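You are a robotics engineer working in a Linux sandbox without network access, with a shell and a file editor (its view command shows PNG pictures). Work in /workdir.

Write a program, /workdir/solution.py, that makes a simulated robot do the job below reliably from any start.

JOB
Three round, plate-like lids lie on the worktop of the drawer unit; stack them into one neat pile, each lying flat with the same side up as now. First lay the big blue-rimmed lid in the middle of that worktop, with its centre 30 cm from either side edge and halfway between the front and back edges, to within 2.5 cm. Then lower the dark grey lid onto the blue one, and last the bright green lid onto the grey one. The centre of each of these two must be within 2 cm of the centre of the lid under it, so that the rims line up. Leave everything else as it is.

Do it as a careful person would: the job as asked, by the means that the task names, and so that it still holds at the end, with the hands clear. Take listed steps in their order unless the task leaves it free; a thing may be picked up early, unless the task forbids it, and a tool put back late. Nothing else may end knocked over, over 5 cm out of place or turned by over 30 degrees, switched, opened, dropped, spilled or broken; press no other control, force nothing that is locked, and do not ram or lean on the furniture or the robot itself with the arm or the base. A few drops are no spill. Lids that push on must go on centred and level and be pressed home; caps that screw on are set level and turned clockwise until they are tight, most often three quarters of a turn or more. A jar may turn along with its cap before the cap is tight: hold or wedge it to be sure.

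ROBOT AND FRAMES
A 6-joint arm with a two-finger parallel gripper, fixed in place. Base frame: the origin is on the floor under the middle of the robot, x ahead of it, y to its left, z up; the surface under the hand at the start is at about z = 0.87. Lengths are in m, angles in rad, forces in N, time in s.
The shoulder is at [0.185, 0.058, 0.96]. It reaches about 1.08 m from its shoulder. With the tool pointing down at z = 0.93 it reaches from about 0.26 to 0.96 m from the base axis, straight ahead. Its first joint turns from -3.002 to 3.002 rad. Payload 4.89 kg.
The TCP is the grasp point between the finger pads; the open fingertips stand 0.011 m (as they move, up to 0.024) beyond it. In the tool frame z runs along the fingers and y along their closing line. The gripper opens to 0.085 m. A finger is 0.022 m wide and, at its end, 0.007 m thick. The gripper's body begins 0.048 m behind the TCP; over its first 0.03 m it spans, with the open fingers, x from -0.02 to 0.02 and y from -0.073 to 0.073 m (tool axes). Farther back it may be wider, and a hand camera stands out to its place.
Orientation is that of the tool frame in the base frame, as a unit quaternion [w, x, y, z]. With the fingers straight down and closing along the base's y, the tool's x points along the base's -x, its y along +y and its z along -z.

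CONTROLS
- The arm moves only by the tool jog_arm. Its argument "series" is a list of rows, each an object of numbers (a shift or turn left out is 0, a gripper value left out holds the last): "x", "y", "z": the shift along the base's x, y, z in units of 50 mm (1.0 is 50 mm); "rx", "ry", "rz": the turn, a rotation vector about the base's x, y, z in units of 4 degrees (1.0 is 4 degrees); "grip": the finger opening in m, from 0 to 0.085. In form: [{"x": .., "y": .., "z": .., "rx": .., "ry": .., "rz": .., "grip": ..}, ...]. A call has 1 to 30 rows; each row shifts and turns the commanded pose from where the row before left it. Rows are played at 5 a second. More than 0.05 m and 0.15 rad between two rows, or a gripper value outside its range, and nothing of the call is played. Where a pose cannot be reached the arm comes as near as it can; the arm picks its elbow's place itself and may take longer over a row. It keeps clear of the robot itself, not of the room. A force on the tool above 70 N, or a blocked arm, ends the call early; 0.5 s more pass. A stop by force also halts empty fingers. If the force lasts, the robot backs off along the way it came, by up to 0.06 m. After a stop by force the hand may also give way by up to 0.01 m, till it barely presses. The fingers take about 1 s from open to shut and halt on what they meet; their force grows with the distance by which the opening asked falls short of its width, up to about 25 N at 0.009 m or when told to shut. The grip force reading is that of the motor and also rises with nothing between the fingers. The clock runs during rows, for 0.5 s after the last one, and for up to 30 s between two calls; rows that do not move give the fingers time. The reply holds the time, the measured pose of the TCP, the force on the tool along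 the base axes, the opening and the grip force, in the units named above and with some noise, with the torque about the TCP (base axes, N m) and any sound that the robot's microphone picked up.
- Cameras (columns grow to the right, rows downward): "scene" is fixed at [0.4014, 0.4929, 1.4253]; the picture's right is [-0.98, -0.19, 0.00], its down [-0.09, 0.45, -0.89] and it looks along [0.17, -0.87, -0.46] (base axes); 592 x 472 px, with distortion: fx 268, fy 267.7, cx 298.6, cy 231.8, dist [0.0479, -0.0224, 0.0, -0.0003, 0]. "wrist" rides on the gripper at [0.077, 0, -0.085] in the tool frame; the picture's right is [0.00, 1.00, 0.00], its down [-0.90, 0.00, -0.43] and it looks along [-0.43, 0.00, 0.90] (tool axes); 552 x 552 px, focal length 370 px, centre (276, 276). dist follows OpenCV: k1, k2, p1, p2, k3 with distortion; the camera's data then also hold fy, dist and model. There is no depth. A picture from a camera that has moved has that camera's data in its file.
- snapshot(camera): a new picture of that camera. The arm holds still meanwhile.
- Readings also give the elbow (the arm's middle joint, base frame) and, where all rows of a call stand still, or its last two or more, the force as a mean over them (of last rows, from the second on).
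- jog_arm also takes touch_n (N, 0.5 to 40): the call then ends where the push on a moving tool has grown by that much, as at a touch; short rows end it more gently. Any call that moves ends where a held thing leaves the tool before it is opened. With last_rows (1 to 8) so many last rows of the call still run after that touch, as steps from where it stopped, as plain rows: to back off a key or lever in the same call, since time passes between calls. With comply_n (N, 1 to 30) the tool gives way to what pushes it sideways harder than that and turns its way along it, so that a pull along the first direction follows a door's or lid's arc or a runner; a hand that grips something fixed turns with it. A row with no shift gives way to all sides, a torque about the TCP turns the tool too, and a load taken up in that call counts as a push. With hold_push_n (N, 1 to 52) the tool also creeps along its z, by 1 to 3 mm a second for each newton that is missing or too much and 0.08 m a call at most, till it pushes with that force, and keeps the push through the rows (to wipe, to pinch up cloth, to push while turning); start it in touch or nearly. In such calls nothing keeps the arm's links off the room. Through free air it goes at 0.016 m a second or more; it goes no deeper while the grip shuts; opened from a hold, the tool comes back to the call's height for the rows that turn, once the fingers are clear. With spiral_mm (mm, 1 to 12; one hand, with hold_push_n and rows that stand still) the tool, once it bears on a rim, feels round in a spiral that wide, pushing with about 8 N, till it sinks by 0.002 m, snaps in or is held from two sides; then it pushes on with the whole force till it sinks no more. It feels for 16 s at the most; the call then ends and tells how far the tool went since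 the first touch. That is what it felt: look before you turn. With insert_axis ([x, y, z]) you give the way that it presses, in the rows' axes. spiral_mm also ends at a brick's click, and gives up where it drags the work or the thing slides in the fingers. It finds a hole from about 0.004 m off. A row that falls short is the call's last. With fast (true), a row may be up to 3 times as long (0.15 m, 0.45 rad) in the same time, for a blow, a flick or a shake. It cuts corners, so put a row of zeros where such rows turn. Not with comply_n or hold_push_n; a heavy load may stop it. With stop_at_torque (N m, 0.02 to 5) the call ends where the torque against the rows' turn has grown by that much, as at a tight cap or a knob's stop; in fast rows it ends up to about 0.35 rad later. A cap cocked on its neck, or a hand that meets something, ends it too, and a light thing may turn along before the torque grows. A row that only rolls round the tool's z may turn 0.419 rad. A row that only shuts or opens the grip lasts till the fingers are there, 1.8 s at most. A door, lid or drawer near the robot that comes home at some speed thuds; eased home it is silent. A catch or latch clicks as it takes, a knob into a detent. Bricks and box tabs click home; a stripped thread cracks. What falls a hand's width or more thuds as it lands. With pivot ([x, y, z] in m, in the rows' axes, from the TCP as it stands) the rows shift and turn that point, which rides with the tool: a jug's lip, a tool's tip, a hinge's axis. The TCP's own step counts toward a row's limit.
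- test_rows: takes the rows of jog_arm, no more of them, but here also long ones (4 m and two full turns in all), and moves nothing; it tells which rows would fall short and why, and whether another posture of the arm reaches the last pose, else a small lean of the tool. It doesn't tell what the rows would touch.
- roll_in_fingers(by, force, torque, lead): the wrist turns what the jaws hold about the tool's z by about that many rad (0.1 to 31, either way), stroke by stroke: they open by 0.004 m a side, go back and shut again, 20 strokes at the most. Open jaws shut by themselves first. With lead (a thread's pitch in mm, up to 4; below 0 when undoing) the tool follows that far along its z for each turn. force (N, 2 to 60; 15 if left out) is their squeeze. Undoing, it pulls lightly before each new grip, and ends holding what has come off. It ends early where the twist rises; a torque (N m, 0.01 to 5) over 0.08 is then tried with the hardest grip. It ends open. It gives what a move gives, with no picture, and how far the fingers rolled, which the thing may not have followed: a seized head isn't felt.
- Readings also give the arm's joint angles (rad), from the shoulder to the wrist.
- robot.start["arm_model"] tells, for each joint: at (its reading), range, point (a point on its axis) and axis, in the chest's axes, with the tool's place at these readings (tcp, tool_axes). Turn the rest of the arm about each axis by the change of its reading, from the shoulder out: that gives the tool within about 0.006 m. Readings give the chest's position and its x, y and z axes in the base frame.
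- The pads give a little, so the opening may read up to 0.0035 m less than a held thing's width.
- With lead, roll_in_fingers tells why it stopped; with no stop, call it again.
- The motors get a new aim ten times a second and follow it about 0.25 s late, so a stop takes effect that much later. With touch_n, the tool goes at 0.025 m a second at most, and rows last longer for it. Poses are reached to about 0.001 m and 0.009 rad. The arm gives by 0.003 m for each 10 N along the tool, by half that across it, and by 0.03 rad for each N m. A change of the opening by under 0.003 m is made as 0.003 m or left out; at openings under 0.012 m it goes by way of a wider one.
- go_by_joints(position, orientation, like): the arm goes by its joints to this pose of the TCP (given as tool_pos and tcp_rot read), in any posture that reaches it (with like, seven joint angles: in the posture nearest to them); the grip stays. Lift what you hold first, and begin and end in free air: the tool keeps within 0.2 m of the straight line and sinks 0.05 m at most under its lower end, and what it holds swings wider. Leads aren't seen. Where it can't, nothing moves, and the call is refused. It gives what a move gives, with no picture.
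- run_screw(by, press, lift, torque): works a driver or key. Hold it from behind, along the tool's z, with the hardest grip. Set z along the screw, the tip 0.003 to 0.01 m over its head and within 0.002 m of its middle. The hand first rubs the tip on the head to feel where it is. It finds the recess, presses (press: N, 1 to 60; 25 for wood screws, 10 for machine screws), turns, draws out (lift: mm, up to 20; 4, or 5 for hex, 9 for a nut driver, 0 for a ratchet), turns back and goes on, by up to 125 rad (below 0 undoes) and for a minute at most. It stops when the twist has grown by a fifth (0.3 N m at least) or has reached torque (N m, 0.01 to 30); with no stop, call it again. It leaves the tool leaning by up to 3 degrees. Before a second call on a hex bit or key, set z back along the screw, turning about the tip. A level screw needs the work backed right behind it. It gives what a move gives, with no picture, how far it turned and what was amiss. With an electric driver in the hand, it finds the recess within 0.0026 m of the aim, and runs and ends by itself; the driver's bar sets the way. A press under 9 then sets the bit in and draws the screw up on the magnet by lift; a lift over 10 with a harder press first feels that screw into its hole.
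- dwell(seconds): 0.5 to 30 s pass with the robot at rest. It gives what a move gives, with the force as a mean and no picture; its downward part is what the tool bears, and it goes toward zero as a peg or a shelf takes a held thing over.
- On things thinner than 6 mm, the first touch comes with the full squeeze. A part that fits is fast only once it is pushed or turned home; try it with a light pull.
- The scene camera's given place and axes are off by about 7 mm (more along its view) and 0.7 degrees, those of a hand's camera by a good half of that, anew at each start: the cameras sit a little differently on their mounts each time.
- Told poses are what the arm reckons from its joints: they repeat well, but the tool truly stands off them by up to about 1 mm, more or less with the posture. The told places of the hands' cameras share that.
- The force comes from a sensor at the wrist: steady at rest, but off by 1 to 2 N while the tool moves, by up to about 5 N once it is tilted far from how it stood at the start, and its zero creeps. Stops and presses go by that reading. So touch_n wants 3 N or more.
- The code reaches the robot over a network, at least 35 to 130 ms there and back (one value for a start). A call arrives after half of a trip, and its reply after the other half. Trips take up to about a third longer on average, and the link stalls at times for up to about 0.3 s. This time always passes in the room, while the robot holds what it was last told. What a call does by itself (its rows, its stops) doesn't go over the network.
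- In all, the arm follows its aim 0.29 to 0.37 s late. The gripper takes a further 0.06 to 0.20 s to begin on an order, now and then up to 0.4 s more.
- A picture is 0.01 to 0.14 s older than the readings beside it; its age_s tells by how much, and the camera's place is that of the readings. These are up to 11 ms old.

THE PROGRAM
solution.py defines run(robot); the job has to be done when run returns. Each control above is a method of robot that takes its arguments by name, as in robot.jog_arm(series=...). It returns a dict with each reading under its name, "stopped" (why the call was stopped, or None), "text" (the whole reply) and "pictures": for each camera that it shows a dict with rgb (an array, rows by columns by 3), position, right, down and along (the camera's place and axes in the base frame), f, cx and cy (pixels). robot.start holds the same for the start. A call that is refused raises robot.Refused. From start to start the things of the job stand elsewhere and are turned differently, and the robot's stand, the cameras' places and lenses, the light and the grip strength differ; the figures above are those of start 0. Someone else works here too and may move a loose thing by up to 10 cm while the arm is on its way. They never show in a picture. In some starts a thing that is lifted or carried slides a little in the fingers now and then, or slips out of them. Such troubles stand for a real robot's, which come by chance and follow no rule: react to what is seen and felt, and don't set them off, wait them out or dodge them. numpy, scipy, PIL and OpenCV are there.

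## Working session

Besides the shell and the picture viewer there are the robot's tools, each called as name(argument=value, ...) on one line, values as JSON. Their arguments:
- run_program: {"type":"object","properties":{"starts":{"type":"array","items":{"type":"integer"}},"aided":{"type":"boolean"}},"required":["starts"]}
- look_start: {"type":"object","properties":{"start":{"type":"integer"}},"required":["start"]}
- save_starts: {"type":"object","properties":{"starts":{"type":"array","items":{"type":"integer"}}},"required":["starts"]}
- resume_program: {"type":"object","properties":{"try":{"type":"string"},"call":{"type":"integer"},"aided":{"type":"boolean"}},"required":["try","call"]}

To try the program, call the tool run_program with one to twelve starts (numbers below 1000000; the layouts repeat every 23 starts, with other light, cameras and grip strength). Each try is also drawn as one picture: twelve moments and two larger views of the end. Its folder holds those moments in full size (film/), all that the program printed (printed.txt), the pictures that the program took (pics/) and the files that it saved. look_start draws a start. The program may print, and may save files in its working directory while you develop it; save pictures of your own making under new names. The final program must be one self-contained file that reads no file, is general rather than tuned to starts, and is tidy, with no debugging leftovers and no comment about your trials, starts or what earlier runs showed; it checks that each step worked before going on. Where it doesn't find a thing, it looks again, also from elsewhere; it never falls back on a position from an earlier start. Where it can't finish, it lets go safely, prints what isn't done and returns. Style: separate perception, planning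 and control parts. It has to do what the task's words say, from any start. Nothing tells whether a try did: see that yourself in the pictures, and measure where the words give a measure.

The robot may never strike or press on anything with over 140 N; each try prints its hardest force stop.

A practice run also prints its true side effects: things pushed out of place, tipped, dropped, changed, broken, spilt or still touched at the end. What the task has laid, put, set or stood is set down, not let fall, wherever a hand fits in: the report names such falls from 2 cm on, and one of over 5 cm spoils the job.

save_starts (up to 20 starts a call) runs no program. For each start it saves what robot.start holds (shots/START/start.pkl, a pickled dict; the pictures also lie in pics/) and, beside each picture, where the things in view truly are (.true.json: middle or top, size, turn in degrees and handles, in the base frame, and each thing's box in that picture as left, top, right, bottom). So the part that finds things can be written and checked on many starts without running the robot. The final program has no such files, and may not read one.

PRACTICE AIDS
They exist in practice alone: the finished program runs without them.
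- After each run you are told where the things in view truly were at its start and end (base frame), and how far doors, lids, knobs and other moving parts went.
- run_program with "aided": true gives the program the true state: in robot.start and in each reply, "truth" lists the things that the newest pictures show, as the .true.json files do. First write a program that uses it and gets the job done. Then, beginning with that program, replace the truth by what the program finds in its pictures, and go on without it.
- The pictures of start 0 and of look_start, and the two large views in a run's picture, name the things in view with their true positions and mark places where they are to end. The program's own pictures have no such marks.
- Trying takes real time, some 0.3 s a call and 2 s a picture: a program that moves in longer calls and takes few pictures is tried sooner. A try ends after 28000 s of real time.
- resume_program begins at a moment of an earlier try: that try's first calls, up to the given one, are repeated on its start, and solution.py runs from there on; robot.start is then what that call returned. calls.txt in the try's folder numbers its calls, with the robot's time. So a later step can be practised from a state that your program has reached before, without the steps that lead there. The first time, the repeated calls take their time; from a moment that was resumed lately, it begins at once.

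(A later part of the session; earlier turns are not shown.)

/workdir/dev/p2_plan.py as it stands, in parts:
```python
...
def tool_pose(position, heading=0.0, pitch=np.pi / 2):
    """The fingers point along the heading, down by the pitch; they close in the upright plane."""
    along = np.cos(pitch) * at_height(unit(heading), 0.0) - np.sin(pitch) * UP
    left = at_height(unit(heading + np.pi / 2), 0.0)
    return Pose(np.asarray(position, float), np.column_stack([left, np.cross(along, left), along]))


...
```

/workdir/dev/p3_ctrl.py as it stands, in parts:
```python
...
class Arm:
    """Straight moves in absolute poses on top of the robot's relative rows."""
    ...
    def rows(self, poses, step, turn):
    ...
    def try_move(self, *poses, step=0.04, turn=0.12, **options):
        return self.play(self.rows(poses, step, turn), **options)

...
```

```bash
cd /workdir; cat dev/p2_plan.py
```

```text
# ======================================================================================
# Planning
# ======================================================================================

# The side grasp. The hand comes in from the right of straight ahead, which keeps the arm's
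# wrist links above the hand and clear of the worktop.
PICK_HEADING = np.radians(20)
LAY_HEADING = np.radians(35)
RELEASE_PITCH = np.radians(40)
PICK_SIDEWAYS = 0.05        # of the place for the grasp, to the left of the worktop's middle
OVERHANG = 0.052            # of a lid that is to be grasped
BITE = 0.031                # how far the fingertips reach over the lid
DROOP = np.radians(2.5)     # of a held lid
KNUCKLE = (0.069, 0.065)    # the hand's lowest point when level: behind and under the TCP
WORK_GAP = 0.05
RELEASE_GAP = 0.04
OPEN_GAP = 0.085

AIM = {"blue": 0.010, "grey": 0.008, "green": 0.008}        # larger errors are corrected
ALLOWED = {"blue": 0.025, "grey": 0.020, "green": 0.020}    # by the job
FLAT_OFFSET = 0.065         # up to which a lid lies flat on the one under it
SUPPORT = 0.045             # the least that a sliding lid's centre stays inside an edge
MAP_CELL = 0.005


@dataclass
class Scene:
    worktop: Worktop
    z: float
    lids: dict
    clutter: np.ndarray

    def goal(self, name):
        level = LIDS.index(name)
        return self.lids[LIDS[level - 1]].centre if level else self.worktop.centre

    def error(self, name):
        return distance(self.lids[name].centre, self.goal(name))

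    def later(self, name):
        return LIDS[LIDS.index(name) + 1:]

    def covers(self, name):
        """The lids that lie on this one."""
        return [other for other in self.later(name)
                if overlap(name, self.lids[name].centre, other, self.lids[other].centre)]

    def pick_place(self, name):
        return self.worktop.to_base([RADIUS[name] - OVERHANG - WORKTOP_HALF[0], PICK_SIDEWAYS])


@dataclass
class Pose:
    position: np.ndarray
    rotation: np.ndarray

    def shifted(self, shift):
        return Pose(self.position + shift, self.rotation)


def tool_pose(position, heading=0.0, pitch=np.pi / 2):
    """The fingers point along the heading, down by the pitch; they close in the upright plane."""
    along = np.cos(pitch) * at_height(unit(heading), 0.0) - np.sin(pitch) * UP
    left = at_height(unit(heading + np.pi / 2), 0.0)
    return Pose(np.asarray(position, float), np.column_stack([left, np.cross(along, left), along]))


def down_pose(xy, z, heading=0.0):
    """The fingers point down and the hand's camera looks along the heading."""
    return tool_pose(at_height(xy, z), heading + np.pi / 2)


def survey_poses(worktop, z, thorough):
    """Two views that cover the worktop, one of its middle, and if asked two crosswise ones."""
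    views = [((-0.24, 0.13), 0.35, 0), ((-0.24, -0.13), 0.35, 0), ((-0.02, 0.0), 0.20, 0)]
    if thorough:
        views += [((-0.02, -0.04), 0.29, 90), ((-0.02, 0.10), 0.29, -90)]
    return [down_pose(worktop.to_base(local), z + height, worktop.heading + np.radians(turn))
            for local, height, turn in views]


def search_poses(z):
    """Views of all that the arm can reach, the ones ahead of the robot first."""
    return [down_pose(0.45 * unit(bearing), z + 0.35, bearing)
            for bearing in np.radians([0, -35, -70, 35, 70])]


def distance_to_segment(points, start, end):
    span = end - start
    share = np.clip((points - start) @ span / max(span @ span, 1e-12), 0.0, 1.0)
    return distance(points, start + share[..., None] * span)


def room_beside_laying(scene, name, other, points):
    """The room between the other lid at these points and the space that laying a lid takes."""
    start, end = scene.pick_place(name), scene.goal(name)
    behind = RADIUS[name] + KNUCKLE[0] + 0.01
    hand = (start - behind * unit(scene.worktop.heading + PICK_HEADING),
            end - behind * unit(scene.worktop.heading + LAY_HEADING))
    return np.min([distance_to_segment(points, start, end) - RADIUS[name],
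                   distance_to_segment(points, *hand) - 0.022,
                   distance_to_segment(points, end, hand[1]) - 0.022], axis=0) - RADIUS[other]


class SlideMap:
    """The cheapest ways to slide a lid over the worktop; ways cost more where room is short."""

    def __init__(self, scene, name):
        local = grid((0, 0), WORKTOP_HALF - 0.02, MAP_CELL)
        self.points = scene.worktop.to_base(local).reshape(-1, 2)
        self.start = scene.lids[name].centre
        rooms = [(WORKTOP_HALF - abs(local) - SUPPORT).min(axis=-1).ravel(),
                 (WORKTOP_HALF[0] - local[..., 0] - RADIUS[name]).ravel()]
        rooms += [distance(self.points, lid.centre) - RADIUS[name] - RADIUS[other]
                  for other, lid in scene.lids.items() if other != name]
        if len(scene.clutter):
            rooms.append(KDTree(scene.clutter).query(self.points)[0] - RADIUS[name] - 0.02)
        self.room = np.min(rooms, axis=0)
        price = 1 + sum(np.maximum(1 - room / 0.015, 0) ** 2 for room in rooms) * 4
        price += 1e4 * np.maximum(-rooms[0], 0)

        cells = np.arange(len(self.points)).reshape(local.shape[:2])
        pairs = [(cells[1:], cells[:-1]), (cells[:, 1:], cells[:, :-1]),
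                 (cells[1:, 1:], cells[:-1, :-1]), (cells[1:, :-1], cells[:-1, 1:])]
        a, b = (np.concatenate([pair[end].ravel() for pair in pairs]) for end in (0, 1))
        weights = distance(self.points[a], self.points[b]) * (price[a] + price[b]) / 2
        graph = coo_matrix((weights, (a, b)), shape=(len(price), len(price))).tocsr()
        self.cost, self.previous = dijkstra(graph, directed=False, indices=self.cell(self.start),
                                            return_predecessors=True)

    def cell(self, point):
        return int(distance(self.points, point).argmin())

    def path_to(self, goal):
        """The corners of the way, the goal last."""
        cells = [self.cell(goal)]
        while self.previous[cells[-1]] >= 0:
            cells.append(self.previous[cells[-1]])
        line = np.array([self.start, *self.points[cells[-2:0:-1]], goal], np.float32)
        return cv2.approxPolyDP(line[:, None] * 1000, 3.0, False)[1:, 0].astype(float) / 1000


def parking_place(scene, name, other):
    """A near place for the other lid, out of the way of laying this one."""
    ways = SlideMap(scene, other)
    room = np.minimum(room_beside_laying(scene, name, other, ways.points), ways.room)
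    cost = ways.cost + distance(ways.points, scene.pick_place(other)) + 1e3 * np.maximum(0.012 - room, 0)
    return ways.points[cost.argmin()]


def next_action(scene, laid, aim):
    """What to do for the lowest lid that is not yet in place: (kind, lid, goal), or None."""
    for name in LIDS:
        on_support = name in laid if name == "blue" else scene.error(name) < FLAT_OFFSET
        if on_support and scene.error(name) <= aim[name]:
            continue
        if on_support and (name != "blue" or scene.covers(name)):
            return "push", name, scene.goal(name)
        for other in reversed(scene.later(name)):
            if (other in scene.covers(name)
                    or room_beside_laying(scene, name, other, scene.lids[other].centre) < 0.004):
                return "slide", other, parking_place(scene, name, other)
        if on_support:
            return "slide", name, scene.goal(name)
        if not ready_to_pick(scene, name):
            return "slide", name, scene.pick_place(name)
        return "lay", name, scene.goal(name)
    return None


def ready_to_pick(scene, name):
    back, left = abs(scene.worktop.axes @ (scene.lids[name].centre - scene.pick_place(name)))
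    return back < 0.005 and left < 0.02


@dataclass
class Transfer:
    """The poses that take a lid from the worktop's edge to its place."""
    grasp: Pose
    lifted: Pose
    carried: Pose
    touched_down: Pose
    lowered: Pose
    withdrawn: Pose


def plan_transfer(scene, name):
    radius, goal = RADIUS[name], scene.goal(name)
    support = scene.z + LIDS.index(name) * THICKNESS
    pick_heading, heading = (scene.worktop.heading + turn for turn in (PICK_HEADING, LAY_HEADING))
    to_centre = radius - BITE + tip_length(THICKNESS)
    to_far_edge = to_centre + radius
    grasp_xy = scene.lids[name].centre - to_centre * unit(pick_heading)

    # The knuckle sets the hand's least height at each pitch, and with it that of the far edge.
    pitches = np.radians(np.arange(-2, 25, 0.25))
    heights = scene.z + 0.008 + KNUCKLE[1] * np.cos(pitches) - KNUCKLE[0] * np.sin(pitches)
    far_edge = heights - THICKNESS / 2 - to_far_edge * np.sin(pitches + DROOP)
    carry, down = (int(abs(far_edge - support - over).argmin()) for over in (0.012, -0.001))
    lay_xy = goal - (to_far_edge * np.cos(pitches[down] + DROOP) - radius) * unit(heading)

    # With the fingers a little open, the lid's near edge slides down the lower one.
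    tip_ahead = (tip_length(RELEASE_GAP) * np.cos(RELEASE_PITCH) - RELEASE_GAP / 2 * np.sin(RELEASE_PITCH))
    lowered = tool_pose(at_height(goal - (radius + tip_ahead - 0.018) * unit(heading), support + 0.038),
                        heading, RELEASE_PITCH)
    return Transfer(
        grasp=tool_pose(at_height(grasp_xy, scene.z + THICKNESS / 2), pick_heading, 0.0),
        lifted=tool_pose(at_height(grasp_xy, heights[carry]), pick_heading, pitches[carry]),
        carried=tool_pose(at_height(lay_xy, heights[carry]), heading, pitches[carry]),
        touched_down=tool_pose(at_height(lay_xy, heights[down]), heading, pitches[down]),
        lowered=lowered,
        withdrawn=lowered.shifted(-0.042 * at_height(unit(heading), 0.0)))


def plan_push(scene, name):
    """The poses between which two fingertips push a lid by its rim to its place."""
    centre, goal = scene.lids[name].centre, scene.goal(name)
    way = (goal - centre) / distance(goal, centre)
    behind = np.sqrt(RADIUS[name] ** 2 - (WORK_GAP / 2) ** 2) + 0.011
    jutting = max([0.0] + [(centre - scene.lids[other].centre) @ way + RADIUS[other] - RADIUS[name]
                           for other in scene.covers(name)])
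    heading = np.arctan(way[1] / way[0]) if way[0] else np.pi / 2
    z = scene.z + LIDS.index(name) * THICKNESS + 0.005 + tip_length(WORK_GAP)
    return (down_pose(centre - (behind + jutting + 0.014) * way, z, heading),
            down_pose(goal - behind * way, z, heading))
```

```bash
cd /workdir; cat dev/p3_ctrl.py; cat dev/dbg.py dev/verbose.py dev/build.sh
```

```text
# ======================================================================================
# Control
# ======================================================================================

TRAVEL_HEIGHT = 0.13        # of the TCP over the worktop
SLIDE_PRESS = 6.0           # N
MAX_ACTIONS = 45
MAX_CORRECTIONS = 8


class Setback(Exception):
    """An action did not go as planned; the scene has to be looked at again."""


class GiveUp(Exception):
    """The job cannot be finished."""


class Arm:
    """Straight moves in absolute poses on top of the robot's relative rows."""

    def __init__(self, robot):
        self.robot = robot
        self.reading = robot.start

    @property
    def pose(self):
        w, x, y, z = self.reading["tcp_rot"]
        return Pose(np.array(self.reading["tool_pos"], float), Rotation.from_quat([x, y, z, w]).as_matrix())

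    @property
    def gap(self):
        return self.reading["finger_gap"]

    def rows(self, poses, step, turn):
        rows, last = [], self.pose
        for pose in poses:
            shift = pose.position - last.position
            spin = Rotation.from_matrix(pose.rotation @ last.rotation.T).as_rotvec()
            count = int(np.ceil(max(np.linalg.norm(shift) / step, np.linalg.norm(spin) / turn, 1)))
            values = np.concatenate([shift / 0.05, np.degrees(spin) / 4]) / count
            rows += [dict(zip(("x", "y", "z", "rx", "ry", "rz"), values.tolist())) for _ in range(count)]
            last = pose
        return rows

    def play(self, rows, **options):
        """Returns why the rows were stopped, or None."""
        for first in range(0, len(rows), 30):
            self.reading = self.robot.jog_arm(series=rows[first:first + 30], **options)
            if self.reading["stopped"]:
                return self.reading["stopped"]
        return None

    def try_move(self, *poses, step=0.04, turn=0.12, **options):
        return self.play(self.rows(poses, step, turn), **options)

    def move(self, *poses, slack=0.008, **options):
        stopped = self.try_move(*poses, **options)
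        if stopped:
            raise Setback(stopped)
        if distance(self.pose.position, poses[-1].position) > slack:
            raise Setback("the hand fell short of its pose")

    def can_reach(self, pose):
        return "fall short" not in self.robot.test_rows(series=self.rows([pose], 1.0, 1.0))["text"]

    def set_gap(self, gap):
        if abs(self.gap - gap) > 0.003:
            self.play([{"grip": gap}])

    def rise_to(self, z):
        if self.pose.position[2] < z - 0.005:
            self.move(Pose(at_height(self.pose.position[:2], z), self.pose.rotation))

    def travel(self, pose):
        """Goes through free air. Wide turns go by way of the plain downward pose."""
        spin = Rotation.from_matrix(pose.rotation @ self.pose.rotation.T).magnitude()
        middle = down_pose((pose.position + self.pose.position)[:2] / 2,
                           max(pose.position[2], self.pose.position[2]))
        self.move(*([middle] if spin > 2.2 else []), pose)

    def holds_lid(self):
        return abs(self.gap - THICKNESS) < 0.005

    def picture(self):
        """A picture of the hand's camera, with what is needed to mask the hand in it."""
        picture = self.robot.snapshot(camera="wrist")["pictures"]["wrist"]
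        return picture, (self.pose.position, self.pose.rotation, self.gap)


class Job:
    def __init__(self, robot):
        self.robot = robot
        self.arm = Arm(robot)
        self.z = WORKTOP_HEIGHT
        self.mount = np.zeros(6)
        self.neutral = None
        self.worktop = None
        self.scene = None
        self.laid = set()

    # ---------------------------------------------------------------- looking

    def views(self, shots):
        return [View(picture, self.mount, hand) for picture, hand in shots]

    def shoot_from(self, poses):
        self.clear_hand()
        self.arm.set_gap(OPEN_GAP)
        shots = []
        for pose in poses:
            if self.arm.can_reach(pose):
                self.arm.travel(pose)
                shots.append(self.arm.picture())
        return shots

    def places_to_look(self):
        """Guesses at the worktop: from the scene camera, then from a search with the hand's."""
        def guesses(views):
            lids = find_lids(views, neutral_colour(views), np.array([0.3, 0.0]), 0.9, self.z) if views else {}
            for lid in sorted(lids.values(), key=lambda lid: -lid.share):
                yield guess_worktop(views, lid.centre, self.z)

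        yield from guesses([View(self.robot.start["pictures"]["scene"])])
        yield from guesses(self.views(self.shoot_from(search_poses(self.z))))

    def locate_worktop(self):
        for guess in self.places_to_look():
            for _ in range(2):
                shots = self.shoot_from(survey_poses(guess, self.z, thorough=True)[::-1])
                if not shots:
                    break
                self.neutral = neutral_colour(self.views(shots))
                aimed_at, guess = guess, guess_worktop(self.views(shots), guess.centre, self.z)
                if distance(aimed_at.centre, guess.centre) < 0.06 and self.calibrate(shots, guess):
                    self.worktop = find_worktop(self.views(shots), guess.centre, self.z)
                if self.worktop is not None:
                    return
        raise GiveUp("the worktop with the lids was not found")

    def calibrate(self, shots, worktop):
        """Works out from the lids' outlines how the hand's camera truly sits."""
        for _ in range(2):
            views = self.views(shots)
            lids = find_lids(views, self.neutral, worktop.centre, 0.33, self.z)
            if not lids:
                return False
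            self.mount = calibrate_mount(views, self.neutral, lids)
        return True

    def survey(self):
        """Finds all three lids; looks from more sides while one is missing."""
        shots = []
        shifted = Worktop(self.worktop.to_base([-0.10, 0.0]), self.worktop.heading)
        for poses in (survey_poses(self.worktop, self.z, False), survey_poses(shifted, self.z, True)):
            shots += self.shoot_from(poses)
            views = self.views(shots)
            lids = find_lids(views, self.neutral, self.worktop.centre, 0.30, self.z) if views else {}
            if ("grey" not in lids and len(lids) == 2 and lids["green"].foot > self.z + 1.5 * THICKNESS):
                lids["grey"] = find_covered_grey(views, self.neutral, lids["green"], self.z)
            if len(lids) == len(LIDS):
                clutter = find_clutter(views, self.neutral, self.worktop, lids, self.z)
                self.scene = Scene(self.worktop, self.z, lids, clutter)
                return
        self.scene = None
        missing = " and the ".join(name for name in LIDS if name not in lids)
        raise GiveUp(f"the {missing} lid cannot be seen on the worktop")

    def confirm(self, name):
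        """Looks at a lid from close by and goes on only if it still lies where it did."""
        lid = self.scene.lids[name]
        self.arm.travel(down_pose(lid.centre, self.z + TRAVEL_HEIGHT + 0.02, self.worktop.heading))
        seen = fit_lid(name, self.views([self.arm.picture()]), self.neutral, lid.centre, lid.foot)
        if seen.share < PARTIAL_SHARE or distance(seen.centre, lid.centre) > 0.015:
            raise Setback(f"the {name} lid is not where it was")
        self.scene.lids[name] = seen
        return seen

    # ---------------------------------------------------------------- acting

    def clear_hand(self):
        self.arm.rise_to(self.z + TRAVEL_HEIGHT)

    def slide(self, name, goal):
        """Presses two fingertips on the lid's middle and draws it over the worktop."""
        arm, heading, tip = self.arm, self.worktop.heading, tip_length(WORK_GAP)
        lid = self.confirm(name)
        arm.set_gap(WORK_GAP)
        arm.move(down_pose(lid.centre, lid.foot + THICKNESS + tip + 0.015, heading), step=0.025)
        if not arm.try_move(down_pose(lid.centre, self.z + tip + 0.004, heading), step=0.002, touch_n=4):
            raise Setback(f"the fingers did not meet the {name} lid")
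        touch = arm.pose.position
        foot = touch[2] - tip - THICKNESS
        if not self.laid and abs(foot - self.z) < 0.005:
            self.z = foot

        pinned = fit_lid("label" if name == "blue" else name, self.views([arm.picture()]),
                         self.neutral, lid.centre, foot)
        if pinned.share < PARTIAL_SHARE or distance(pinned.centre, lid.centre) > 0.015:
            raise Setback(f"the {name} lid is not centred under the fingers")
        path = SlideMap(self.scene, name).path_to(goal)
        arm.play([{}] * 3, hold_push_n=SLIDE_PRESS)
        z = arm.pose.position[2]
        arm.move(*(down_pose(corner, z, heading) for corner in path),
                 step=0.01 if foot < self.z + 0.004 else 0.004, slack=0.04, hold_push_n=SLIDE_PRESS)

    def push(self, name):
        """Pushes a lid of the pile by its rim, with whatever lies on it."""
        arm = self.arm
        start, end = plan_push(self.scene, name)
        arm.set_gap(WORK_GAP)
        arm.travel(start.shifted(0.10 * UP))
        arm.move(start.shifted(0.04 * UP))
        arm.move(start, step=0.005, touch_n=4)
        arm.move(end, step=0.003, touch_n=8)
        arm.move(end.shifted(0.012 * (start.position - end.position) / distance(start.position, end.position)),
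                 step=0.006)

    def lay(self, name):
        """Pinches the overhanging lid, carries it low to its place and sets it down."""
        arm = self.arm
        self.confirm(name)
        if not ready_to_pick(self.scene, name):
            raise Setback(f"the {name} lid does not overhang as it should")
        plan = plan_transfer(self.scene, name)
        ready = plan.grasp.shifted(-0.055 * plan.grasp.rotation[:, 2])
        arm.set_gap(WORK_GAP)
        arm.travel(ready.shifted(TRAVEL_HEIGHT * UP))
        arm.move(ready, step=0.025)
        try:
            self.pinch(name, plan.grasp)
        except Setback:
            self.let_go_at_edge(ready)
            raise
        try:
            self.carry(name, plan.grasp.shifted(0.012 * UP), plan.lifted, step=0.008, turn=0.03)
            self.carry(name, plan.carried, step=0.016, turn=0.04)
            self.carry(name, plan.touched_down, step=0.004, turn=0.02)
        except Setback:
            if arm.holds_lid():
                arm.try_move(plan.lifted, plan.grasp, step=0.008, turn=0.03)
                self.let_go_at_edge(ready)
            else:
                arm.try_move(arm.pose.shifted(-0.03 * arm.pose.rotation[:, 2]), step=0.01)
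            raise
        arm.play([{"grip": gap} for gap in (0.018, 0.025, 0.032, RELEASE_GAP, RELEASE_GAP)])
        try:
            arm.move(plan.lowered, step=0.005, turn=0.06)
        finally:
            arm.try_move(plan.withdrawn, step=0.003)
        self.laid.add(name)

    def pinch(self, name, grasp):
        self.arm.move(grasp, step=0.005, touch_n=5)
        self.arm.set_gap(0.0)
        if not self.arm.holds_lid():
            raise Setback(f"the fingers missed the {name} lid")

    def carry(self, name, *poses, **pace):
        self.arm.move(*poses, **pace)
        if not self.arm.holds_lid():
            raise Setback(f"the {name} lid slipped out of the fingers")

    def let_go_at_edge(self, ready):
        self.arm.set_gap(WORK_GAP)
        self.arm.try_move(ready, step=0.01)

    # ---------------------------------------------------------------- the job

    def work(self):
        self.locate_worktop()
        corrections = 0
        for _ in range(MAX_ACTIONS):
            try:
                self.survey()
                action = next_action(self.scene, self.laid, AIM if corrections < MAX_CORRECTIONS else ALLOWED)
                if action is None:
                    return
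                kind, name, goal = action
                print(f"{kind}: {name} lid")
                if kind == "push":
                    corrections += 1
                    self.push(name)
                elif kind == "slide":
                    self.slide(name, goal)
                else:
                    self.lay(name)
            except Setback as setback:
                print(f"setback: {setback}")
        self.survey()
        if next_action(self.scene, self.laid, ALLOWED) is not None:
            raise GiveUp("too many setbacks")

    def report(self):
        for name in LIDS:
            if self.scene is None:
                print(f"the {name} lid is not known to be in place")
            else:
                error = self.scene.error(name)
                verdict = "in place" if error <= ALLOWED[name] else "NOT in place"
                print(f"the {name} lid is {verdict}, {1000 * error:.0f} mm from its aim")


def run(robot):
    job = Job(robot)
    try:
        job.work()
    except (GiveUp, Setback, robot.Refused) as reason:
        print(f"not done: {reason}")
    try:
        job.clear_hand()
    except (Setback, robot.Refused) as reason:
        print(f"the hand is not clear: {reason}")
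    job.report()


# ---- debugging wrapper
np.set_printoptions(precision=3,suppress=True,linewidth=200)
def _truth(r):
    L=[t for t in r.get('truth',[]) if t['name']=='container lid']
    return ' '.join(f"{t['centre']}t{t.get('tilt')}" for t in L)
_play=Arm.play
def _p(self,rows,**o):
    s=_play(self,rows,**o); r=self.reading
    if VERBOSE or (s and 'touch_n' not in o): print('   .',r['t'],self.pose.position,r['finger_gap'],r['ft_force'],(s or '')[:120],_truth(r))
    return s
Arm.play=_p
_survey=Job.survey
def _s(self):
    _survey(self)
    print('  survey t',self.arm.reading['t'],'z %.4f'%self.z,*[f"{n}{l.centre}L{(l.foot-self.z)/THICKNESS:.0f}s{l.share:.2f}" for n,l in self.scene.lids.items()],'clutter',len(self.scene.clutter),self.scene.clutter.mean(axis=0) if len(self.scene.clutter) else '', _truth(self.arm.reading))
Job.survey=_s
_lw=Job.locate_worktop
def _l(self):
    _lw(self); print('  worktop',self.worktop.centre,round(self.worktop.heading,4),'mount',self.mount,'t',self.arm.reading['t'])
Job.locate_worktop=_l
_fl=fit_lid
_cf=Job.confirm
def _c(self,name):
    s=_cf(self,name); print('  confirm',s.centre,round(s.share,2)); return s
Job.confirm=_c
VERBOSE=False
VERBOSE=True
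#!/bin/bash
cd /workdir; cat dev/p0_head.py dev/p1_perc.py dev/p2_plan.py dev/p3_ctrl.py > solution.py
for f in "$@"; do cat dev/$f.py >> solution.py; done
python3 -c "import ast;ast.parse(open('solution.py').read())"
```

```bash
cd /workdir; ls runs; ls runs/010_start5 | head; sed -n 1,100p runs/010_start5/calls.txt | cut -c1-200; head -70 runs/010_start5/printed.txt | cut -c1-220
```

```text
003_start14
004_start5
005_start5
006_start3
007_start5
008_start0
008_start10
008_start12
008_start14
008_start16
008_start21
008_start3
008_start30
008_start45
008_start55
008_start6
008_start66
009_start10
009_start14
009_start3
009_start55
009_start66
010_start5
calls.txt
film
film.png
pics
printed.txt
solution.py
1 2.7 s test_rows
2 6.2 s jog_arm
3 6.2 s snapshot
4 6.3 s test_rows
5 12.7 s jog_arm
6 12.7 s snapshot
7 12.8 s test_rows
8 16.3 s jog_arm
9 16.3 s snapshot
10 16.4 s test_rows
11 18.7 s jog_arm
12 18.7 s snapshot
13 18.8 s test_rows
14 20.9 s jog_arm
15 21.0 s snapshot
16 44.2 s test_rows
17 45.1 s jog_arm
18 45.2 s snapshot
19 45.3 s test_rows
20 47.4 s jog_arm
21 47.4 s snapshot
22 47.5 s test_rows
23 49.9 s jog_arm
24 49.9 s snapshot
25 53.1 s jog_arm
26 53.2 s snapshot
27 55.6 s jog_arm
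28 57.3 s jog_arm
29 60.0 s jog_arm
30 60.0 s snapshot
31 61.3 s jog_arm
32 63.5 s jog_arm
33 64.8 s jog_arm
34 66.2 s jog_arm
35 66.3 s test_rows
36 69.5 s jog_arm
37 69.6 s snapshot
38 69.7 s test_rows
39 71.8 s jog_arm
40 71.8 s snapshot
41 71.9 s test_rows
42 74.2 s jog_arm
43 74.3 s snapshot
44 76.3 s jog_arm
45 76.4 s snapshot
46 77.9 s jog_arm
47 79.6 s jog_arm
48 82.2 s jog_arm
49 82.3 s snapshot
50 83.6 s jog_arm
51 87.7 s jog_arm
52 89.0 s jog_arm
53 90.5 s jog_arm
54 90.6 s test_rows
55 92.5 s jog_arm
56 92.5 s snapshot
57 92.6 s test_rows
58 94.7 s jog_arm
59 94.7 s snapshot
60 94.8 s test_rows
61 97.1 s jog_arm
62 97.2 s snapshot
63 99.5 s jog_arm
64 99.5 s snapshot
65 101.0 s jog_arm
66 104.8 s jog_arm
67 106.2 s jog_arm
68 106.3 s test_rows
69 110.0 s jog_arm
70 110.0 s snapshot
71 110.1 s test_rows
72 112.4 s jog_arm
73 112.4 s snapshot
74 112.5 s test_rows
75 114.8 s jog_arm
76 114.8 s snapshot
77 117.1 s jog_arm
78 117.1 s snapshot
79 118.7 s jog_arm
80 122.4 s jog_arm
81 123.9 s jog_arm
82 123.9 s test_rows
83 127.6 s jog_arm
84 127.7 s snapshot
85 127.7 s test_rows
86 130.0 s jog_arm
87 130.0 s snapshot
88 130.1 s test_rows
89 132.4 s jog_arm
90 132.4 s snapshot
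91 134.7 s jog_arm
92 134.8 s snapshot
93 136.3 s jog_arm
94 140.0 s jog_arm
95 141.5 s jog_arm
96 141.6 s test_rows
97 145.3 s jog_arm
98 145.3 s snapshot
99 145.4 s test_rows
100 147.5 s jog_arm
   . 6.2 [ 0.56  -0.324  1.159] 0.0852 [0.0, 0.0, 0.2]  [0.491, -0.27, 0.876]t0 [0.461, -0.61, 0.876]t0 [0.781, -0.22, 0.876]t0
   . 12.7 [ 0.56  -0.464  1.159] 0.0852 [-0.1, 0.7, 0.4]  [0.491, -0.27, 0.876]t0 [0.461, -0.61, 0.876]t0 [0.781, -0.22, 0.876]t0
   . 16.3 [ 0.56  -0.424  1.07 ] 0.0852 [0.1, 0.0, 0.3]  [0.491, -0.27, 0.876]t0 [0.461, -0.61, 0.876]t0 [0.781, -0.22, 0.876]t0
   . 18.7 [ 0.339 -0.554  1.22 ] 0.0852 [0.1, 0.5, -0.1]  [0.491, -0.27, 0.876]t0 [0.461, -0.61, 0.876]t0 [0.781, -0.22, 0.876]t0
   . 20.9 [ 0.34  -0.294  1.22 ] 0.0852 [0.0, 0.1, -0.1]  [0.491, -0.27, 0.876]t0 [0.461, -0.61, 0.876]t0 [0.781, -0.22, 0.876]t0
  worktop [ 0.599 -0.43 ] -0.0007 mount [ 0.004  0.004 -0.006 -0.003 -0.004  0.013] t 20.9
   . 45.1 [ 0.359 -0.3    1.22 ] 0.0852 [-0.7, 0.0, 0.1]  [0.491, -0.27, 0.876]t0 [0.461, -0.61, 0.876]t0 [0.781, -0.22, 0.876]t0
   . 47.4 [ 0.358 -0.56   1.22 ] 0.0852 [0.2, 0.2, -0.1]  [0.491, -0.27, 0.876]t0 [0.461, -0.61, 0.876]t0 [0.781, -0.22, 0.876]t0
   . 49.9 [ 0.58  -0.43   1.071] 0.0852 [0.0, -0.1, 0.4]  [0.491, -0.27, 0.876]t0 [0.461, -0.61, 0.876]t0 [0.781, -0.22, 0.876]t0
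  survey t 49.9 z 0.8700 blue[ 0.493 -0.27 ]L0s1.00 grey[ 0.461 -0.612]L0s0.94 green[ 0.786 -0.219]L0s0.63 clutter 0  [0.491, -0.27, 0.876]t0 [0.461, -0.61, 0.876]t0 [0.781, -0.22, 0.876]t0
slide: grey lid
   . 53.1 [ 0.461 -0.612  1.02 ] 0.0852 [0.1, 0.5, 0.3]  [0.491, -0.27, 0.876]t0 [0.461, -0.61, 0.876]t0 [0.781, -0.22, 0.876]t0
  confirm [ 0.461 -0.61 ] 0.86
   . 55.6 [ 0.46  -0.612  1.02 ] 0.0504 [-0.1, 0.5, -0.2]  [0.491, -0.27, 0.876]t0 [0.461, -0.61, 0.876]t0 [0.781, -0.22, 0.876]t0
   . 57.3 [ 0.461 -0.61   0.918] 0.0504 [0.2, 0.0, 0.5]  [0.491, -0.27, 0.876]t0 [0.461, -0.61, 0.876]t0 [0.781, -0.22, 0.876]t0
   . 60.0 [ 0.461 -0.61   0.903] 0.0504 [0.0, 0.5, 1.4] stopped in row 11: the force on the tool changed by as much as was asked; the commanded pose now lies on the row's line, [0.491, -0.27, 0.876]t0 [0.461, -0.61, 0.87
   . 61.3 [ 0.461 -0.61   0.903] 0.0504 [-0.5, 1.2, 6.7]  [0.491, -0.27, 0.876]t0 [0.461, -0.61, 0.876]t0 [0.781, -0.22, 0.876]t0
   . 63.5 [ 0.469 -0.669  0.903] 0.0509 [-2.1, 2.5, 7.0]  [0.491, -0.27, 0.876]t0 [0.469, -0.668, 0.876]t0 [0.781, -0.22, 0.876]t0
   . 64.8 [ 0.469 -0.669  0.997] 0.0504 [0.0, 0.0, -0.3]  [0.491, -0.27, 0.876]t0 [0.469, -0.668, 0.876]t0 [0.781, -0.22, 0.876]t0
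   . 66.2 [ 0.469 -0.669  0.997] 0.0852 [0.2, 0.2, -0.6]  [0.491, -0.27, 0.876]t0 [0.469, -0.668, 0.876]t0 [0.781, -0.22, 0.876]t0
   . 69.5 [ 0.359 -0.3    1.221] 0.0852 [0.2, -0.3, -0.1]  [0.491, -0.27, 0.876]t0 [0.469, -0.668, 0.876]t0 [0.781, -0.22, 0.876]t0
   . 71.8 [ 0.359 -0.56   1.22 ] 0.0852 [0.2, 0.2, -0.1]  [0.491, -0.27, 0.876]t0 [0.469, -0.668, 0.876]t0 [0.781, -0.22, 0.876]t0
   . 74.2 [ 0.579 -0.429  1.071] 0.0852 [0.0, 0.1, -0.4]  [0.491, -0.27, 0.876]t0 [0.469, -0.668, 0.876]t0 [0.781, -0.22, 0.876]t0
  survey t 74.2 z 0.8701 blue[ 0.491 -0.27 ]L0s0.98 grey[ 0.468 -0.671]L0s0.92 green[ 0.784 -0.22 ]L0s0.65 clutter 0  [0.491, -0.27, 0.876]t0 [0.469, -0.668, 0.876]t0 [0.781, -0.22, 0.876]t0
slide: blue lid
   . 76.3 [ 0.49 -0.27  1.02] 0.0852 [-0.1, -0.3, 0.4]  [0.491, -0.27, 0.876]t0 [0.469, -0.668, 0.876]t0 [0.781, -0.22, 0.876]t0
  confirm [ 0.491 -0.27 ] 0.79
   . 77.9 [ 0.49 -0.27  1.02] 0.0504 [0.0, -0.4, 0.6]  [0.491, -0.27, 0.876]t0 [0.469, -0.668, 0.876]t0 [0.781, -0.22, 0.876]t0
   . 79.6 [ 0.491 -0.269  0.918] 0.0504 [0.3, -0.4, 0.2]  [0.491, -0.27, 0.876]t0 [0.469, -0.668, 0.876]t0 [0.781, -0.22, 0.876]t0
   . 82.2 [ 0.491 -0.269  0.903] 0.0504 [0.3, 0.2, 1.2] stopped in row 10: the force on the tool changed by as much as was asked; the commanded pose now lies on the row's line, [0.491, -0.27, 0.876]t0 [0.469, -0.668, 0.8
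   . 83.6 [ 0.491 -0.269  0.903] 0.0504 [-0.4, 0.8, 5.3]  [0.491, -0.27, 0.876]t0 [0.469, -0.668, 0.876]t0 [0.781, -0.22, 0.876]t0
   . 87.7 [ 0.377 -0.38   0.903] 0.0509 [2.8, 2.4, 7.3]  [0.378, -0.379, 0.876]t0 [0.469, -0.668, 0.876]t0 [0.781, -0.22, 0.876]t0
   . 89.0 [ 0.375 -0.38   0.998] 0.0504 [0.0, -0.1, -0.1]  [0.377, -0.379, 0.876]t0 [0.469, -0.668, 0.876]t0 [0.781, -0.22, 0.876]t0
   . 90.5 [ 0.376 -0.38   0.998] 0.0852 [0.0, 0.0, -0.2]  [0.377, -0.379, 0.876]t0 [0.469, -0.668, 0.876]t0 [0.781, -0.22, 0.876]t0
   . 92.5 [ 0.359 -0.3    1.22 ] 0.0852 [0.1, 0.2, -0.5]  [0.377, -0.379, 0.876]t0 [0.469, -0.668, 0.876]t0 [0.781, -0.22, 0.876]t0
   . 94.7 [ 0.359 -0.56   1.22 ] 0.0852 [0.2, 0.2, 0.1]  [0.377, -0.379, 0.876]t0 [0.469, -0.668, 0.876]t0 [0.781, -0.22, 0.876]t0
   . 97.1 [ 0.579 -0.43   1.071] 0.0852 [-0.3, 0.1, 0.6]  [0.377, -0.379, 0.876]t0 [0.469, -0.668, 0.876]t0 [0.781, -0.22, 0.876]t0
  survey t 97.1 z 0.8704 blue[ 0.376 -0.379]L0s0.97 grey[ 0.468 -0.671]L0s0.89 green[ 0.784 -0.219]L0s0.65 clutter 0  [0.377, -0.379, 0.876]t0 [0.469, -0.668, 0.876]t0 [0.781, -0.22, 0.876]t0
lay: blue lid
   . 99.5 [ 0.376 -0.379  1.021] 0.0852 [0.2, 0.0, 0.0]  [0.377, -0.379, 0.876]t0 [0.469, -0.668, 0.876]t0 [0.781, -0.22, 0.876]t0
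  confirm [ 0.377 -0.379] 0.77
   . 101.0 [ 0.376 -0.379  1.021] 0.0504 [0.6, 0.1, 0.1]  [0.377, -0.379, 0.876]t0 [0.469, -0.668, 0.876]t0 [0.781, -0.22, 0.876]t0
   . 104.8 [ 0.235 -0.431  1.008] 0.0504 [6.8, 2.9, -1.1]  [0.377, -0.379, 0.876]t0 [0.469, -0.668, 0.876]t0 [0.781, -0.22, 0.876]t0
setback: the hand fell short of its pose
   . 106.2 [ 0.235 -0.431  1.008] 0.0852 [7.0, 2.7, -1.3]  [0.377, -0.379, 0.876]t0 [0.469, -0.668, 0.876]t0 [0.781, -0.22, 0.876]t0
   . 110.0 [ 0.358 -0.3    1.221] 0.0852 [0.2, -0.2, -0.4]  [0.377, -0.379, 0.876]t0 [0.469, -0.668, 0.876]t0 [0.781, -0.22, 0.876]t0
   . 112.4 [ 0.359 -0.56   1.22 ] 0.0852 [0.1, 0.3, 0.4]  [0.377, -0.379, 0.876]t0 [0.469, -0.668, 0.876]t0 [0.781, -0.22, 0.876]t0
   . 114.8 [ 0.579 -0.43   1.071] 0.0852 [-0.4, -0.1, 0.1]  [0.377, -0.379, 0.876]t0 [0.469, -0.668, 0.876]t0 [0.781, -0.22, 0.876]t0
  survey t 114.8 z 0.8704 blue[ 0.377 -0.38 ]L0s0.97 grey[ 0.469 -0.671]L0s0.91 green[ 0.784 -0.22 ]L0s0.65 clutter 0  [0.377, -0.379, 0.876]t0 [0.469, -0.668, 0.876]t0 [0.781, -0.22, 0.876]t0
lay: blue lid
   . 117.1 [ 0.376 -0.38   1.02 ] 0.0852 [0.2, -0.6, 0.2]  [0.377, -0.379, 0.876]t0 [0.469, -0.668, 0.876]t0 [0.781, -0.22, 0.876]t0
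  confirm [ 0.377 -0.379] 0.78
   . 118.7 [ 0.377 -0.38   1.02 ] 0.0504 [0.4, -0.4, 0.4]  [0.377, -0.379, 0.876]t0 [0.469, -0.668, 0.876]t0 [0.781, -0.22, 0.876]t0
   . 122.4 [ 0.236 -0.431  1.008] 0.0504 [7.6, 2.5, -1.3]  [0.377, -0.379, 0.876]t0 [0.469, -0.668, 0.876]t0 [0.781, -0.22, 0.876]t0
setback: the hand fell short of its pose
   . 123.9 [ 0.236 -0.43   1.008] 0.0852 [7.5, 2.7, -1.3]  [0.377, -0.379, 0.876]t0 [0.469, -0.668, 0.876]t0 [0.781, -0.22, 0.876]t0
   . 127.6 [ 0.359 -0.3    1.221] 0.0852 [-0.3, 0.1, -0.1]  [0.377, -0.379, 0.876]t0 [0.469, -0.668, 0.876]t0 [0.781, -0.22, 0.876]t0
   . 130.0 [ 0.358 -0.56   1.22 ] 0.0852 [0.3, 0.0, -0.1]  [0.377, -0.379, 0.876]t0 [0.469, -0.668, 0.876]t0 [0.781, -0.22, 0.876]t0
   . 132.4 [ 0.579 -0.429  1.071] 0.0852 [-0.7, 0.1, 0.2]  [0.377, -0.379, 0.876]t0 [0.469, -0.668, 0.876]t0 [0.781, -0.22, 0.876]t0
  survey t 132.4 z 0.8704 blue[ 0.376 -0.379]L0s0.97 grey[ 0.469 -0.671]L0s0.91 green[ 0.784 -0.219]L0s0.67 clutter 0  [0.377, -0.379, 0.876]t0 [0.469, -0.668, 0.876]t0 [0.781, -0.22, 0.876]t0
lay: blue lid
   . 134.7 [ 0.376 -0.379  1.02 ] 0.0852 [0.5, -0.2, 0.5]  [0.377, -0.379, 0.876]t0 [0.469, -0.668, 0.876]t0 [0.781, -0.22, 0.876]t0
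  confirm [ 0.377 -0.379] 0.78
   . 136.3 [ 0.376 -0.379  1.02 ] 0.0504 [0.6, 0.1, 0.7]  [0.377, -0.379, 0.876]t0 [0.469, -0.668, 0.876]t0 [0.781, -0.22, 0.876]t0
   . 140.0 [ 0.235 -0.431  1.009] 0.0504 [7.1, 2.5, -0.6]  [0.377, -0.379, 0.876]t0 [0.469, -0.668, 0.876]t0 [0.781, -0.22, 0.876]t0
setback: the hand fell short of its pose
   . 141.5 [ 0.235 -0.431  1.009] 0.0852 [7.0, 2.5, -0.8]  [0.377, -0.379, 0.876]t0 [0.469, -0.668, 0.876]t0 [0.781, -0.22, 0.876]t0
   . 145.3 [ 0.36  -0.299  1.22 ] 0.0852 [0.0, -0.3, -0.3]  [0.377, -0.379, 0.876]t0 [0.469, -0.668, 0.876]t0 [0.781, -0.22, 0.876]t0
   . 147.5 [ 0.358 -0.56   1.22 ] 0.0852 [0.2, 0.0, 0.3]  [0.377, -0.379, 0.876]t0 [0.469, -0.668, 0.876]t0 [0.781, -0.22, 0.876]t0
   . 149.9 [ 0.58  -0.429  1.07 ] 0.0852 [0.2, -0.2, 0.6]  [0.377, -0.379, 0.876]t0 [0.469, -0.668, 0.876]t0 [0.781, -0.22, 0.876]t0
```

```bash
cd /workdir; cat dev/kin.py dev/base.py; python3 -c "
import pickle
s=pickle.load(open('shots/5/start.pkl','rb'));print(s.keys());print(s['arm_model'])"
```

```text
import pickle,sys
sys.path.insert(0,'/workdir/dev')
from base import *
s=pickle.load(open('/workdir/shots/0/start.pkl','rb')); m=s['arm_model']
idx=[0,1,3,4,5,6]
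at=np.array(m['at'])[idx]; P=np.array(m['point'])[idx]+[0,0,0.96]; A=np.array(m['axis'])[idx]; rng=np.array(m['range'])[idx]
A/=np.linalg.norm(A,axis=1)[:,None]
tcp=np.array(m['tcp'])+[0,0,0.96]; TR=np.array(m['tool_axes']).T
def fk(q):
    R=np.eye(3); t=np.zeros(3); pts=[];ax=[]
    for i in range(6):
        pts.append(R@P[i]+t); ax.append(R@A[i])
        Q=Rot.from_rotvec(A[i]*(q[i]-at[i])).as_matrix()
        t=R@(P[i]-Q@P[i])+t; R=R@Q
    return R@tcp+t,R@TR,np.array(pts),np.array(ax)
def ik(p,R,q):
    q=q.copy()
    for _ in range(50):
        p0,R0,pts,ax=fk(q)
        e=np.r_[p-p0,Rot.from_matrix(R@R0.T).as_rotvec()]
        if np.abs(e).max()<1e-5: break
        J=np.vstack([np.cross(ax,p0-pts).T,ax.T])
        q+=np.linalg.solve(J.T@J+1e-5*np.eye(6),J.T@e)
    return q
def track(q,p,R,n=30):
    p0,R0,_,_=fk(q); w=Rot.from_matrix(R@R0.T).as_rotvec(); qs=[]
    for k in range(1,n+1):
        q=ik(p0+(np.array(p)-p0)*k/n,Rot.from_rotvec(w*k/n).as_matrix()@R0,q); qs.append(q)
    return q,np.array(qs)
if __name__=='__main__':
  D=np.radians
  for cam in (1,-1):
   for az in (-30,0,20,40):
    for y in (-0.3,-0.45,-0.6):
      q=track(at,[0.3,y,1.0],side(D(az),D(90),cam))[0]
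      q,qs=track(q,[0.3,y,0.88],side(D(az),D(10),cam))
      pts=fk(q)[2]
      q2,qs2=track(q,np.array([0.598,-0.43,0.9])-0.085*np.array([np.cos(D(az)),np.sin(D(az)),0]),side(D(az),D(35),cam))
      print(cam,az,y,np.round(q,2),'J4',np.round(pts[3],2),'| place',np.round(q2,2),np.round(fk(q2)[2][3],2))
import numpy as np, cv2, time
from scipy.spatial.transform import Rotation as Rot
np.set_printoptions(precision=4, suppress=True, linewidth=160)
def quatR(q): return Rot.from_quat([q[1],q[2],q[3],q[0]]).as_matrix()
def Rquat(R):
    x,y,z,w=Rot.from_matrix(R).as_quat(); return [w,x,y,z]
def Rz(a): return Rot.from_rotvec([0,0,a]).as_matrix()
def Ry(a): return Rot.from_rotvec([0,a,0]).as_matrix()
def Rx(a): return Rot.from_rotvec([a,0,0]).as_matrix()
DOWN=np.diag([-1.,1,-1])
def side(az,pitch,cam=1):
    z=np.array([np.cos(az)*np.cos(pitch),np.sin(az)*np.cos(pitch),-np.sin(pitch)])
    x=cam*np.array([-np.sin(az),np.cos(az),0]); return np.column_stack([x,np.cross(z,x),z])
class Arm:
    def __init__(s,robot):
        s.r=robot; s.last=robot.start
    @property
    def p(s): return np.array(s.last['tool_pos'],float)
    @property
    def R(s): return quatR(s.last['tcp_rot'])
    def rows(s,p,R=None,step=0.04,ang=0.12,grip=None,p0=None,R0=None):
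        p0=s.p if p0 is None else p0; R0=s.R if R0 is None else R0
        d=np.asarray(p,float)-p0
        w=np.zeros(3) if R is None else Rot.from_matrix(R@R0.T).as_rotvec()
        n=int(max(1,np.ceil(np.linalg.norm(d)/step),np.ceil(np.linalg.norm(w)/ang)))
        d=d/n/0.05; w=np.degrees(w/n)/4
        row=dict(x=d[0],y=d[1],z=d[2],rx=w[0],ry=w[1],rz=w[2])
        row={k:float(v) for k,v in row.items()}
        if grip is not None: row['grip']=float(grip)
        return [dict(row) for _ in range(n)]
    def play(s,rows,**kw):
        for i in range(0,len(rows),30):
            s.last=s.r.jog_arm(series=rows[i:i+30],**kw)
            if s.last['stopped']: break
        return s.last
    def move(s,p,R=None,step=0.04,ang=0.12,grip=None,**kw):
        return s.play(s.rows(p,R,step,ang,grip),**kw)
    def grip(s,g): return s.play([{'grip':g}])
    def show(s,tag=''):
        l=s.last; print(tag,'t',l['t'],'p',s.p,'F',l['ft_force'],'M',l['moment'],'gap',l['finger_gap'],l['grasp_force'],'q',l['joint angles'],'stop',l['stopped'])
    def snap(s,c='wrist'):
        r=s.r.snapshot(camera=c); return r
def lids(truth):
    L=sorted([t for t in truth if t['name']=='container lid'],key=lambda t:-max(t['size'][:2]))
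    return L
dict_keys(['stopped', 'text', 't', 'tool_pos', 'tcp_rot', 'ft_force', 'moment', 'finger_gap', 'grasp_force', 'joint angles', 'elbow', 'chest position', 'chest axes', 'pictures', 'arm_model'])
{'at': [-0.86341, 0.02409, 0.0, 1.53659, 1.56085, 1.57062, -0.86359], 'range': [[-2.96706, 2.96706], [-1.65806, 1.95477], [0.0, 0.0], [0.03491, 2.86234], [-1.15192, 4.76475], [-2.96706, 2.96706], [-3.05433, 3.05433]], 'point': [[0.06, 0.0, 0.0], [0.1649, 0.0897, 0.0], [0.1649, 0.0897, 0.0], [0.072, -0.0032, 0.4249], [0.3267, -0.3012, 0.4288], [0.4232, -0.2186, 0.4288], [0.4882, -0.2946, 0.3288]], 'axis': [[0.0, 0.0, 1.0], [0.7601, 0.6498, 0.0], [0.0, 0.0, 0.0], [0.7601, 0.6498, 0.0], [-0.7601, -0.6498, 0.0], [-0.6498, 0.7601, -0.0001], [0.0002, 0.0, -1.0]], 'slides': [False, False, False, False, False, False, False], 'tcp': [0.4883, -0.2946, 0.1868], 'tool_axes': [[-1.0, -0.0001, -0.0002], [-0.0001, 1.0, 0.0], [0.0002, 0.0, -1.0]]}
```

```bash
cd /workdir; cat > dev/e6.py <<'EOF'


def run(robot):
    np.set_printoptions(precision=3,suppress=True,linewidth=200)
    arm=Arm(robot)
    print(robot.start['text'][:600])
    def show(tag):
        r=arm.reading; print(tag,r['t'],r['tool_pos'],r['tcp_rot'],r['joint angles'],r['stopped'])
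    tgt=tool_pose([0.220,-0.436,1.0065],np.radians(20),0.0)
    print(robot.test_rows(series=arm.rows([tgt],0.04,0.12))['text'])
    arm.try_move(tgt); show('a'); print(arm.reading['text'])
    print(robot.test_rows(series=arm.rows([tgt],0.04,0.12))['text'])
    arm.try_move(tgt); show('b')
    for h in (0,10,20,30,35):
      for p in ([0.220,-0.436,1.0065],[0.220,-0.436,0.93],[0.220,-0.436,0.8765],[0.17,-0.39,0.8765],[0.17,-0.5,0.8765],[0.22,-0.5,0.8765]):
        t=robot.test_rows(series=arm.rows([tool_pose(p,np.radians(h),0.0)],1,1))['text']
        print(h,p,t[:260])
EOF
dev/build.sh e6
```

```text
(no output)
```

resume_program(try="010_start5", call=65, aided=true)

```text
start 5: the program ran to its end; ended at 107 s after 34 calls; force stops 0; side effects: none; picture: runs/011_start5/film.png
truly, at the start (base frame, m): container lid middle [0.491, -0.27, 0.876], turned 90.0 degrees; supply unit worktop top [0.598, -0.43, 0.87], turned -90.0 degrees; container lid middle [0.461, -0.61, 0.876], turned 90.0 degrees; container lid middle [0.781, -0.22, 0.876], turned 90.0 degrees; top supply unit drawer middle [0.532, -0.43, 0.744], slid to 0.0 (shut 0.0, open 0.445)
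truly, at the end (base frame, m): container lid middle [0.377, -0.379, 0.876], turned 90.0 degrees; supply unit worktop top [0.598, -0.43, 0.87], turned -90.0 degrees; container lid middle [0.469, -0.668, 0.876], turned 90.0 degrees; container lid middle [0.781, -0.22, 0.876], turned 90.0 degrees; top supply unit drawer middle [0.532, -0.43, 0.744], slid to 0.0 (shut 0.0, open 0.445)
truly, parts that move: top supply unit drawer slides from 0 (shut) to 445 (open) mm: 0 at the start, 0 to 0 on the way, 0 at the end; second supply unit drawer slides from 0 (shut) to 445 (open) mm: 0 at the start, 0 to 0 on the way, 0 at the end
ody; short by 0.149 m and 0.471 rad; another posture of the arm reaches the last pose)
10 [0.22, -0.436, 1.0065] would fall short: row 1 (row 1: the arm would meet the robot's body; short by 0.017 m and 0.314 rad; another posture of the arm reaches the last pose)
10 [0.22, -0.436, 0.93] would fall short: row 1 (row 1: the arm would meet the robot's body; short by 0.08 m and 0.314 rad; another posture of the arm reaches the last pose)
10 [0.22, -0.436, 0.8765] would fall short: row 1 (row 1: the arm would meet the robot's body; short by 0.132 m and 0.314 rad; another posture of the arm reaches the last pose)
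10 [0.17, -0.39, 0.8765] would fall short: row 1 (row 1: the arm would meet the robot's body; short by 0.153 m and 0.297 rad; another posture of the arm reaches the last pose)
10 [0.17, -0.5, 0.8765] would fall short: row 1 (row 1: the arm would meet the robot's body; short by 0.162 m and 0.297 rad; another posture of the arm reaches the last pose)
10 [0.22, -0.5, 0.8765] every row is in reach
20 [0.22, -0.436, 1.0065] would fall short: row 1 (row 1: the arm would meet the robot's body; short by 0.017 m and 0.175 rad; another posture of the arm reaches the last pose)
20 [0.22, -0.436, 0.93] would fall short: row 1 (row 1: the arm would meet the robot's body; short by 0.077 m and 0.175 rad; another posture of the arm reaches the last pose)
20 [0.22, -0.436, 0.8765] every row is in reach
20 [0.17, -0.39, 0.8765] would fall short: row 1 (row 1: the arm would meet the robot's body; short by 0.153 m and 0.192 rad; another posture of the arm reaches the last pose)
20 [0.17, -0.5, 0.8765] every row is in reach
20 [0.22, -0.5, 0.8765] every row is in reach
30 [0.22, -0.436, 1.0065] every row is in reach
30 [0.22, -0.436, 0.93] every row is in reach
30 [0.22, -0.436, 0.8765] every row is in reach
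30 [0.17, -0.39, 0.8765] would fall short: row 1 (row 1: the arm would meet the robot's body; short by 0.152 m and 0.192 rad; another posture of the arm reaches the last pose)
30 [0.17, -0.5, 0.8765] every row is in reach
30 [0.22, -0.5, 0.8765] every row is in reach
35 [0.22, -0.436, 1.0065] every row is in reach
35 [0.22, -0.436, 0.93] every row is in reach
35 [0.22, -0.436, 0.8765] every row is in reach
35 [0.17, -0.39, 0.8765] would fall short: row 1 (row 1: the arm would meet the robot's body; short by 0.148 m and 0.227 rad; another posture of the arm reaches the last pose)
35 [0.17, -0.5, 0.8765] every row is in reach
35 [0.22, -0.5, 0.8765] every row is in reach
```

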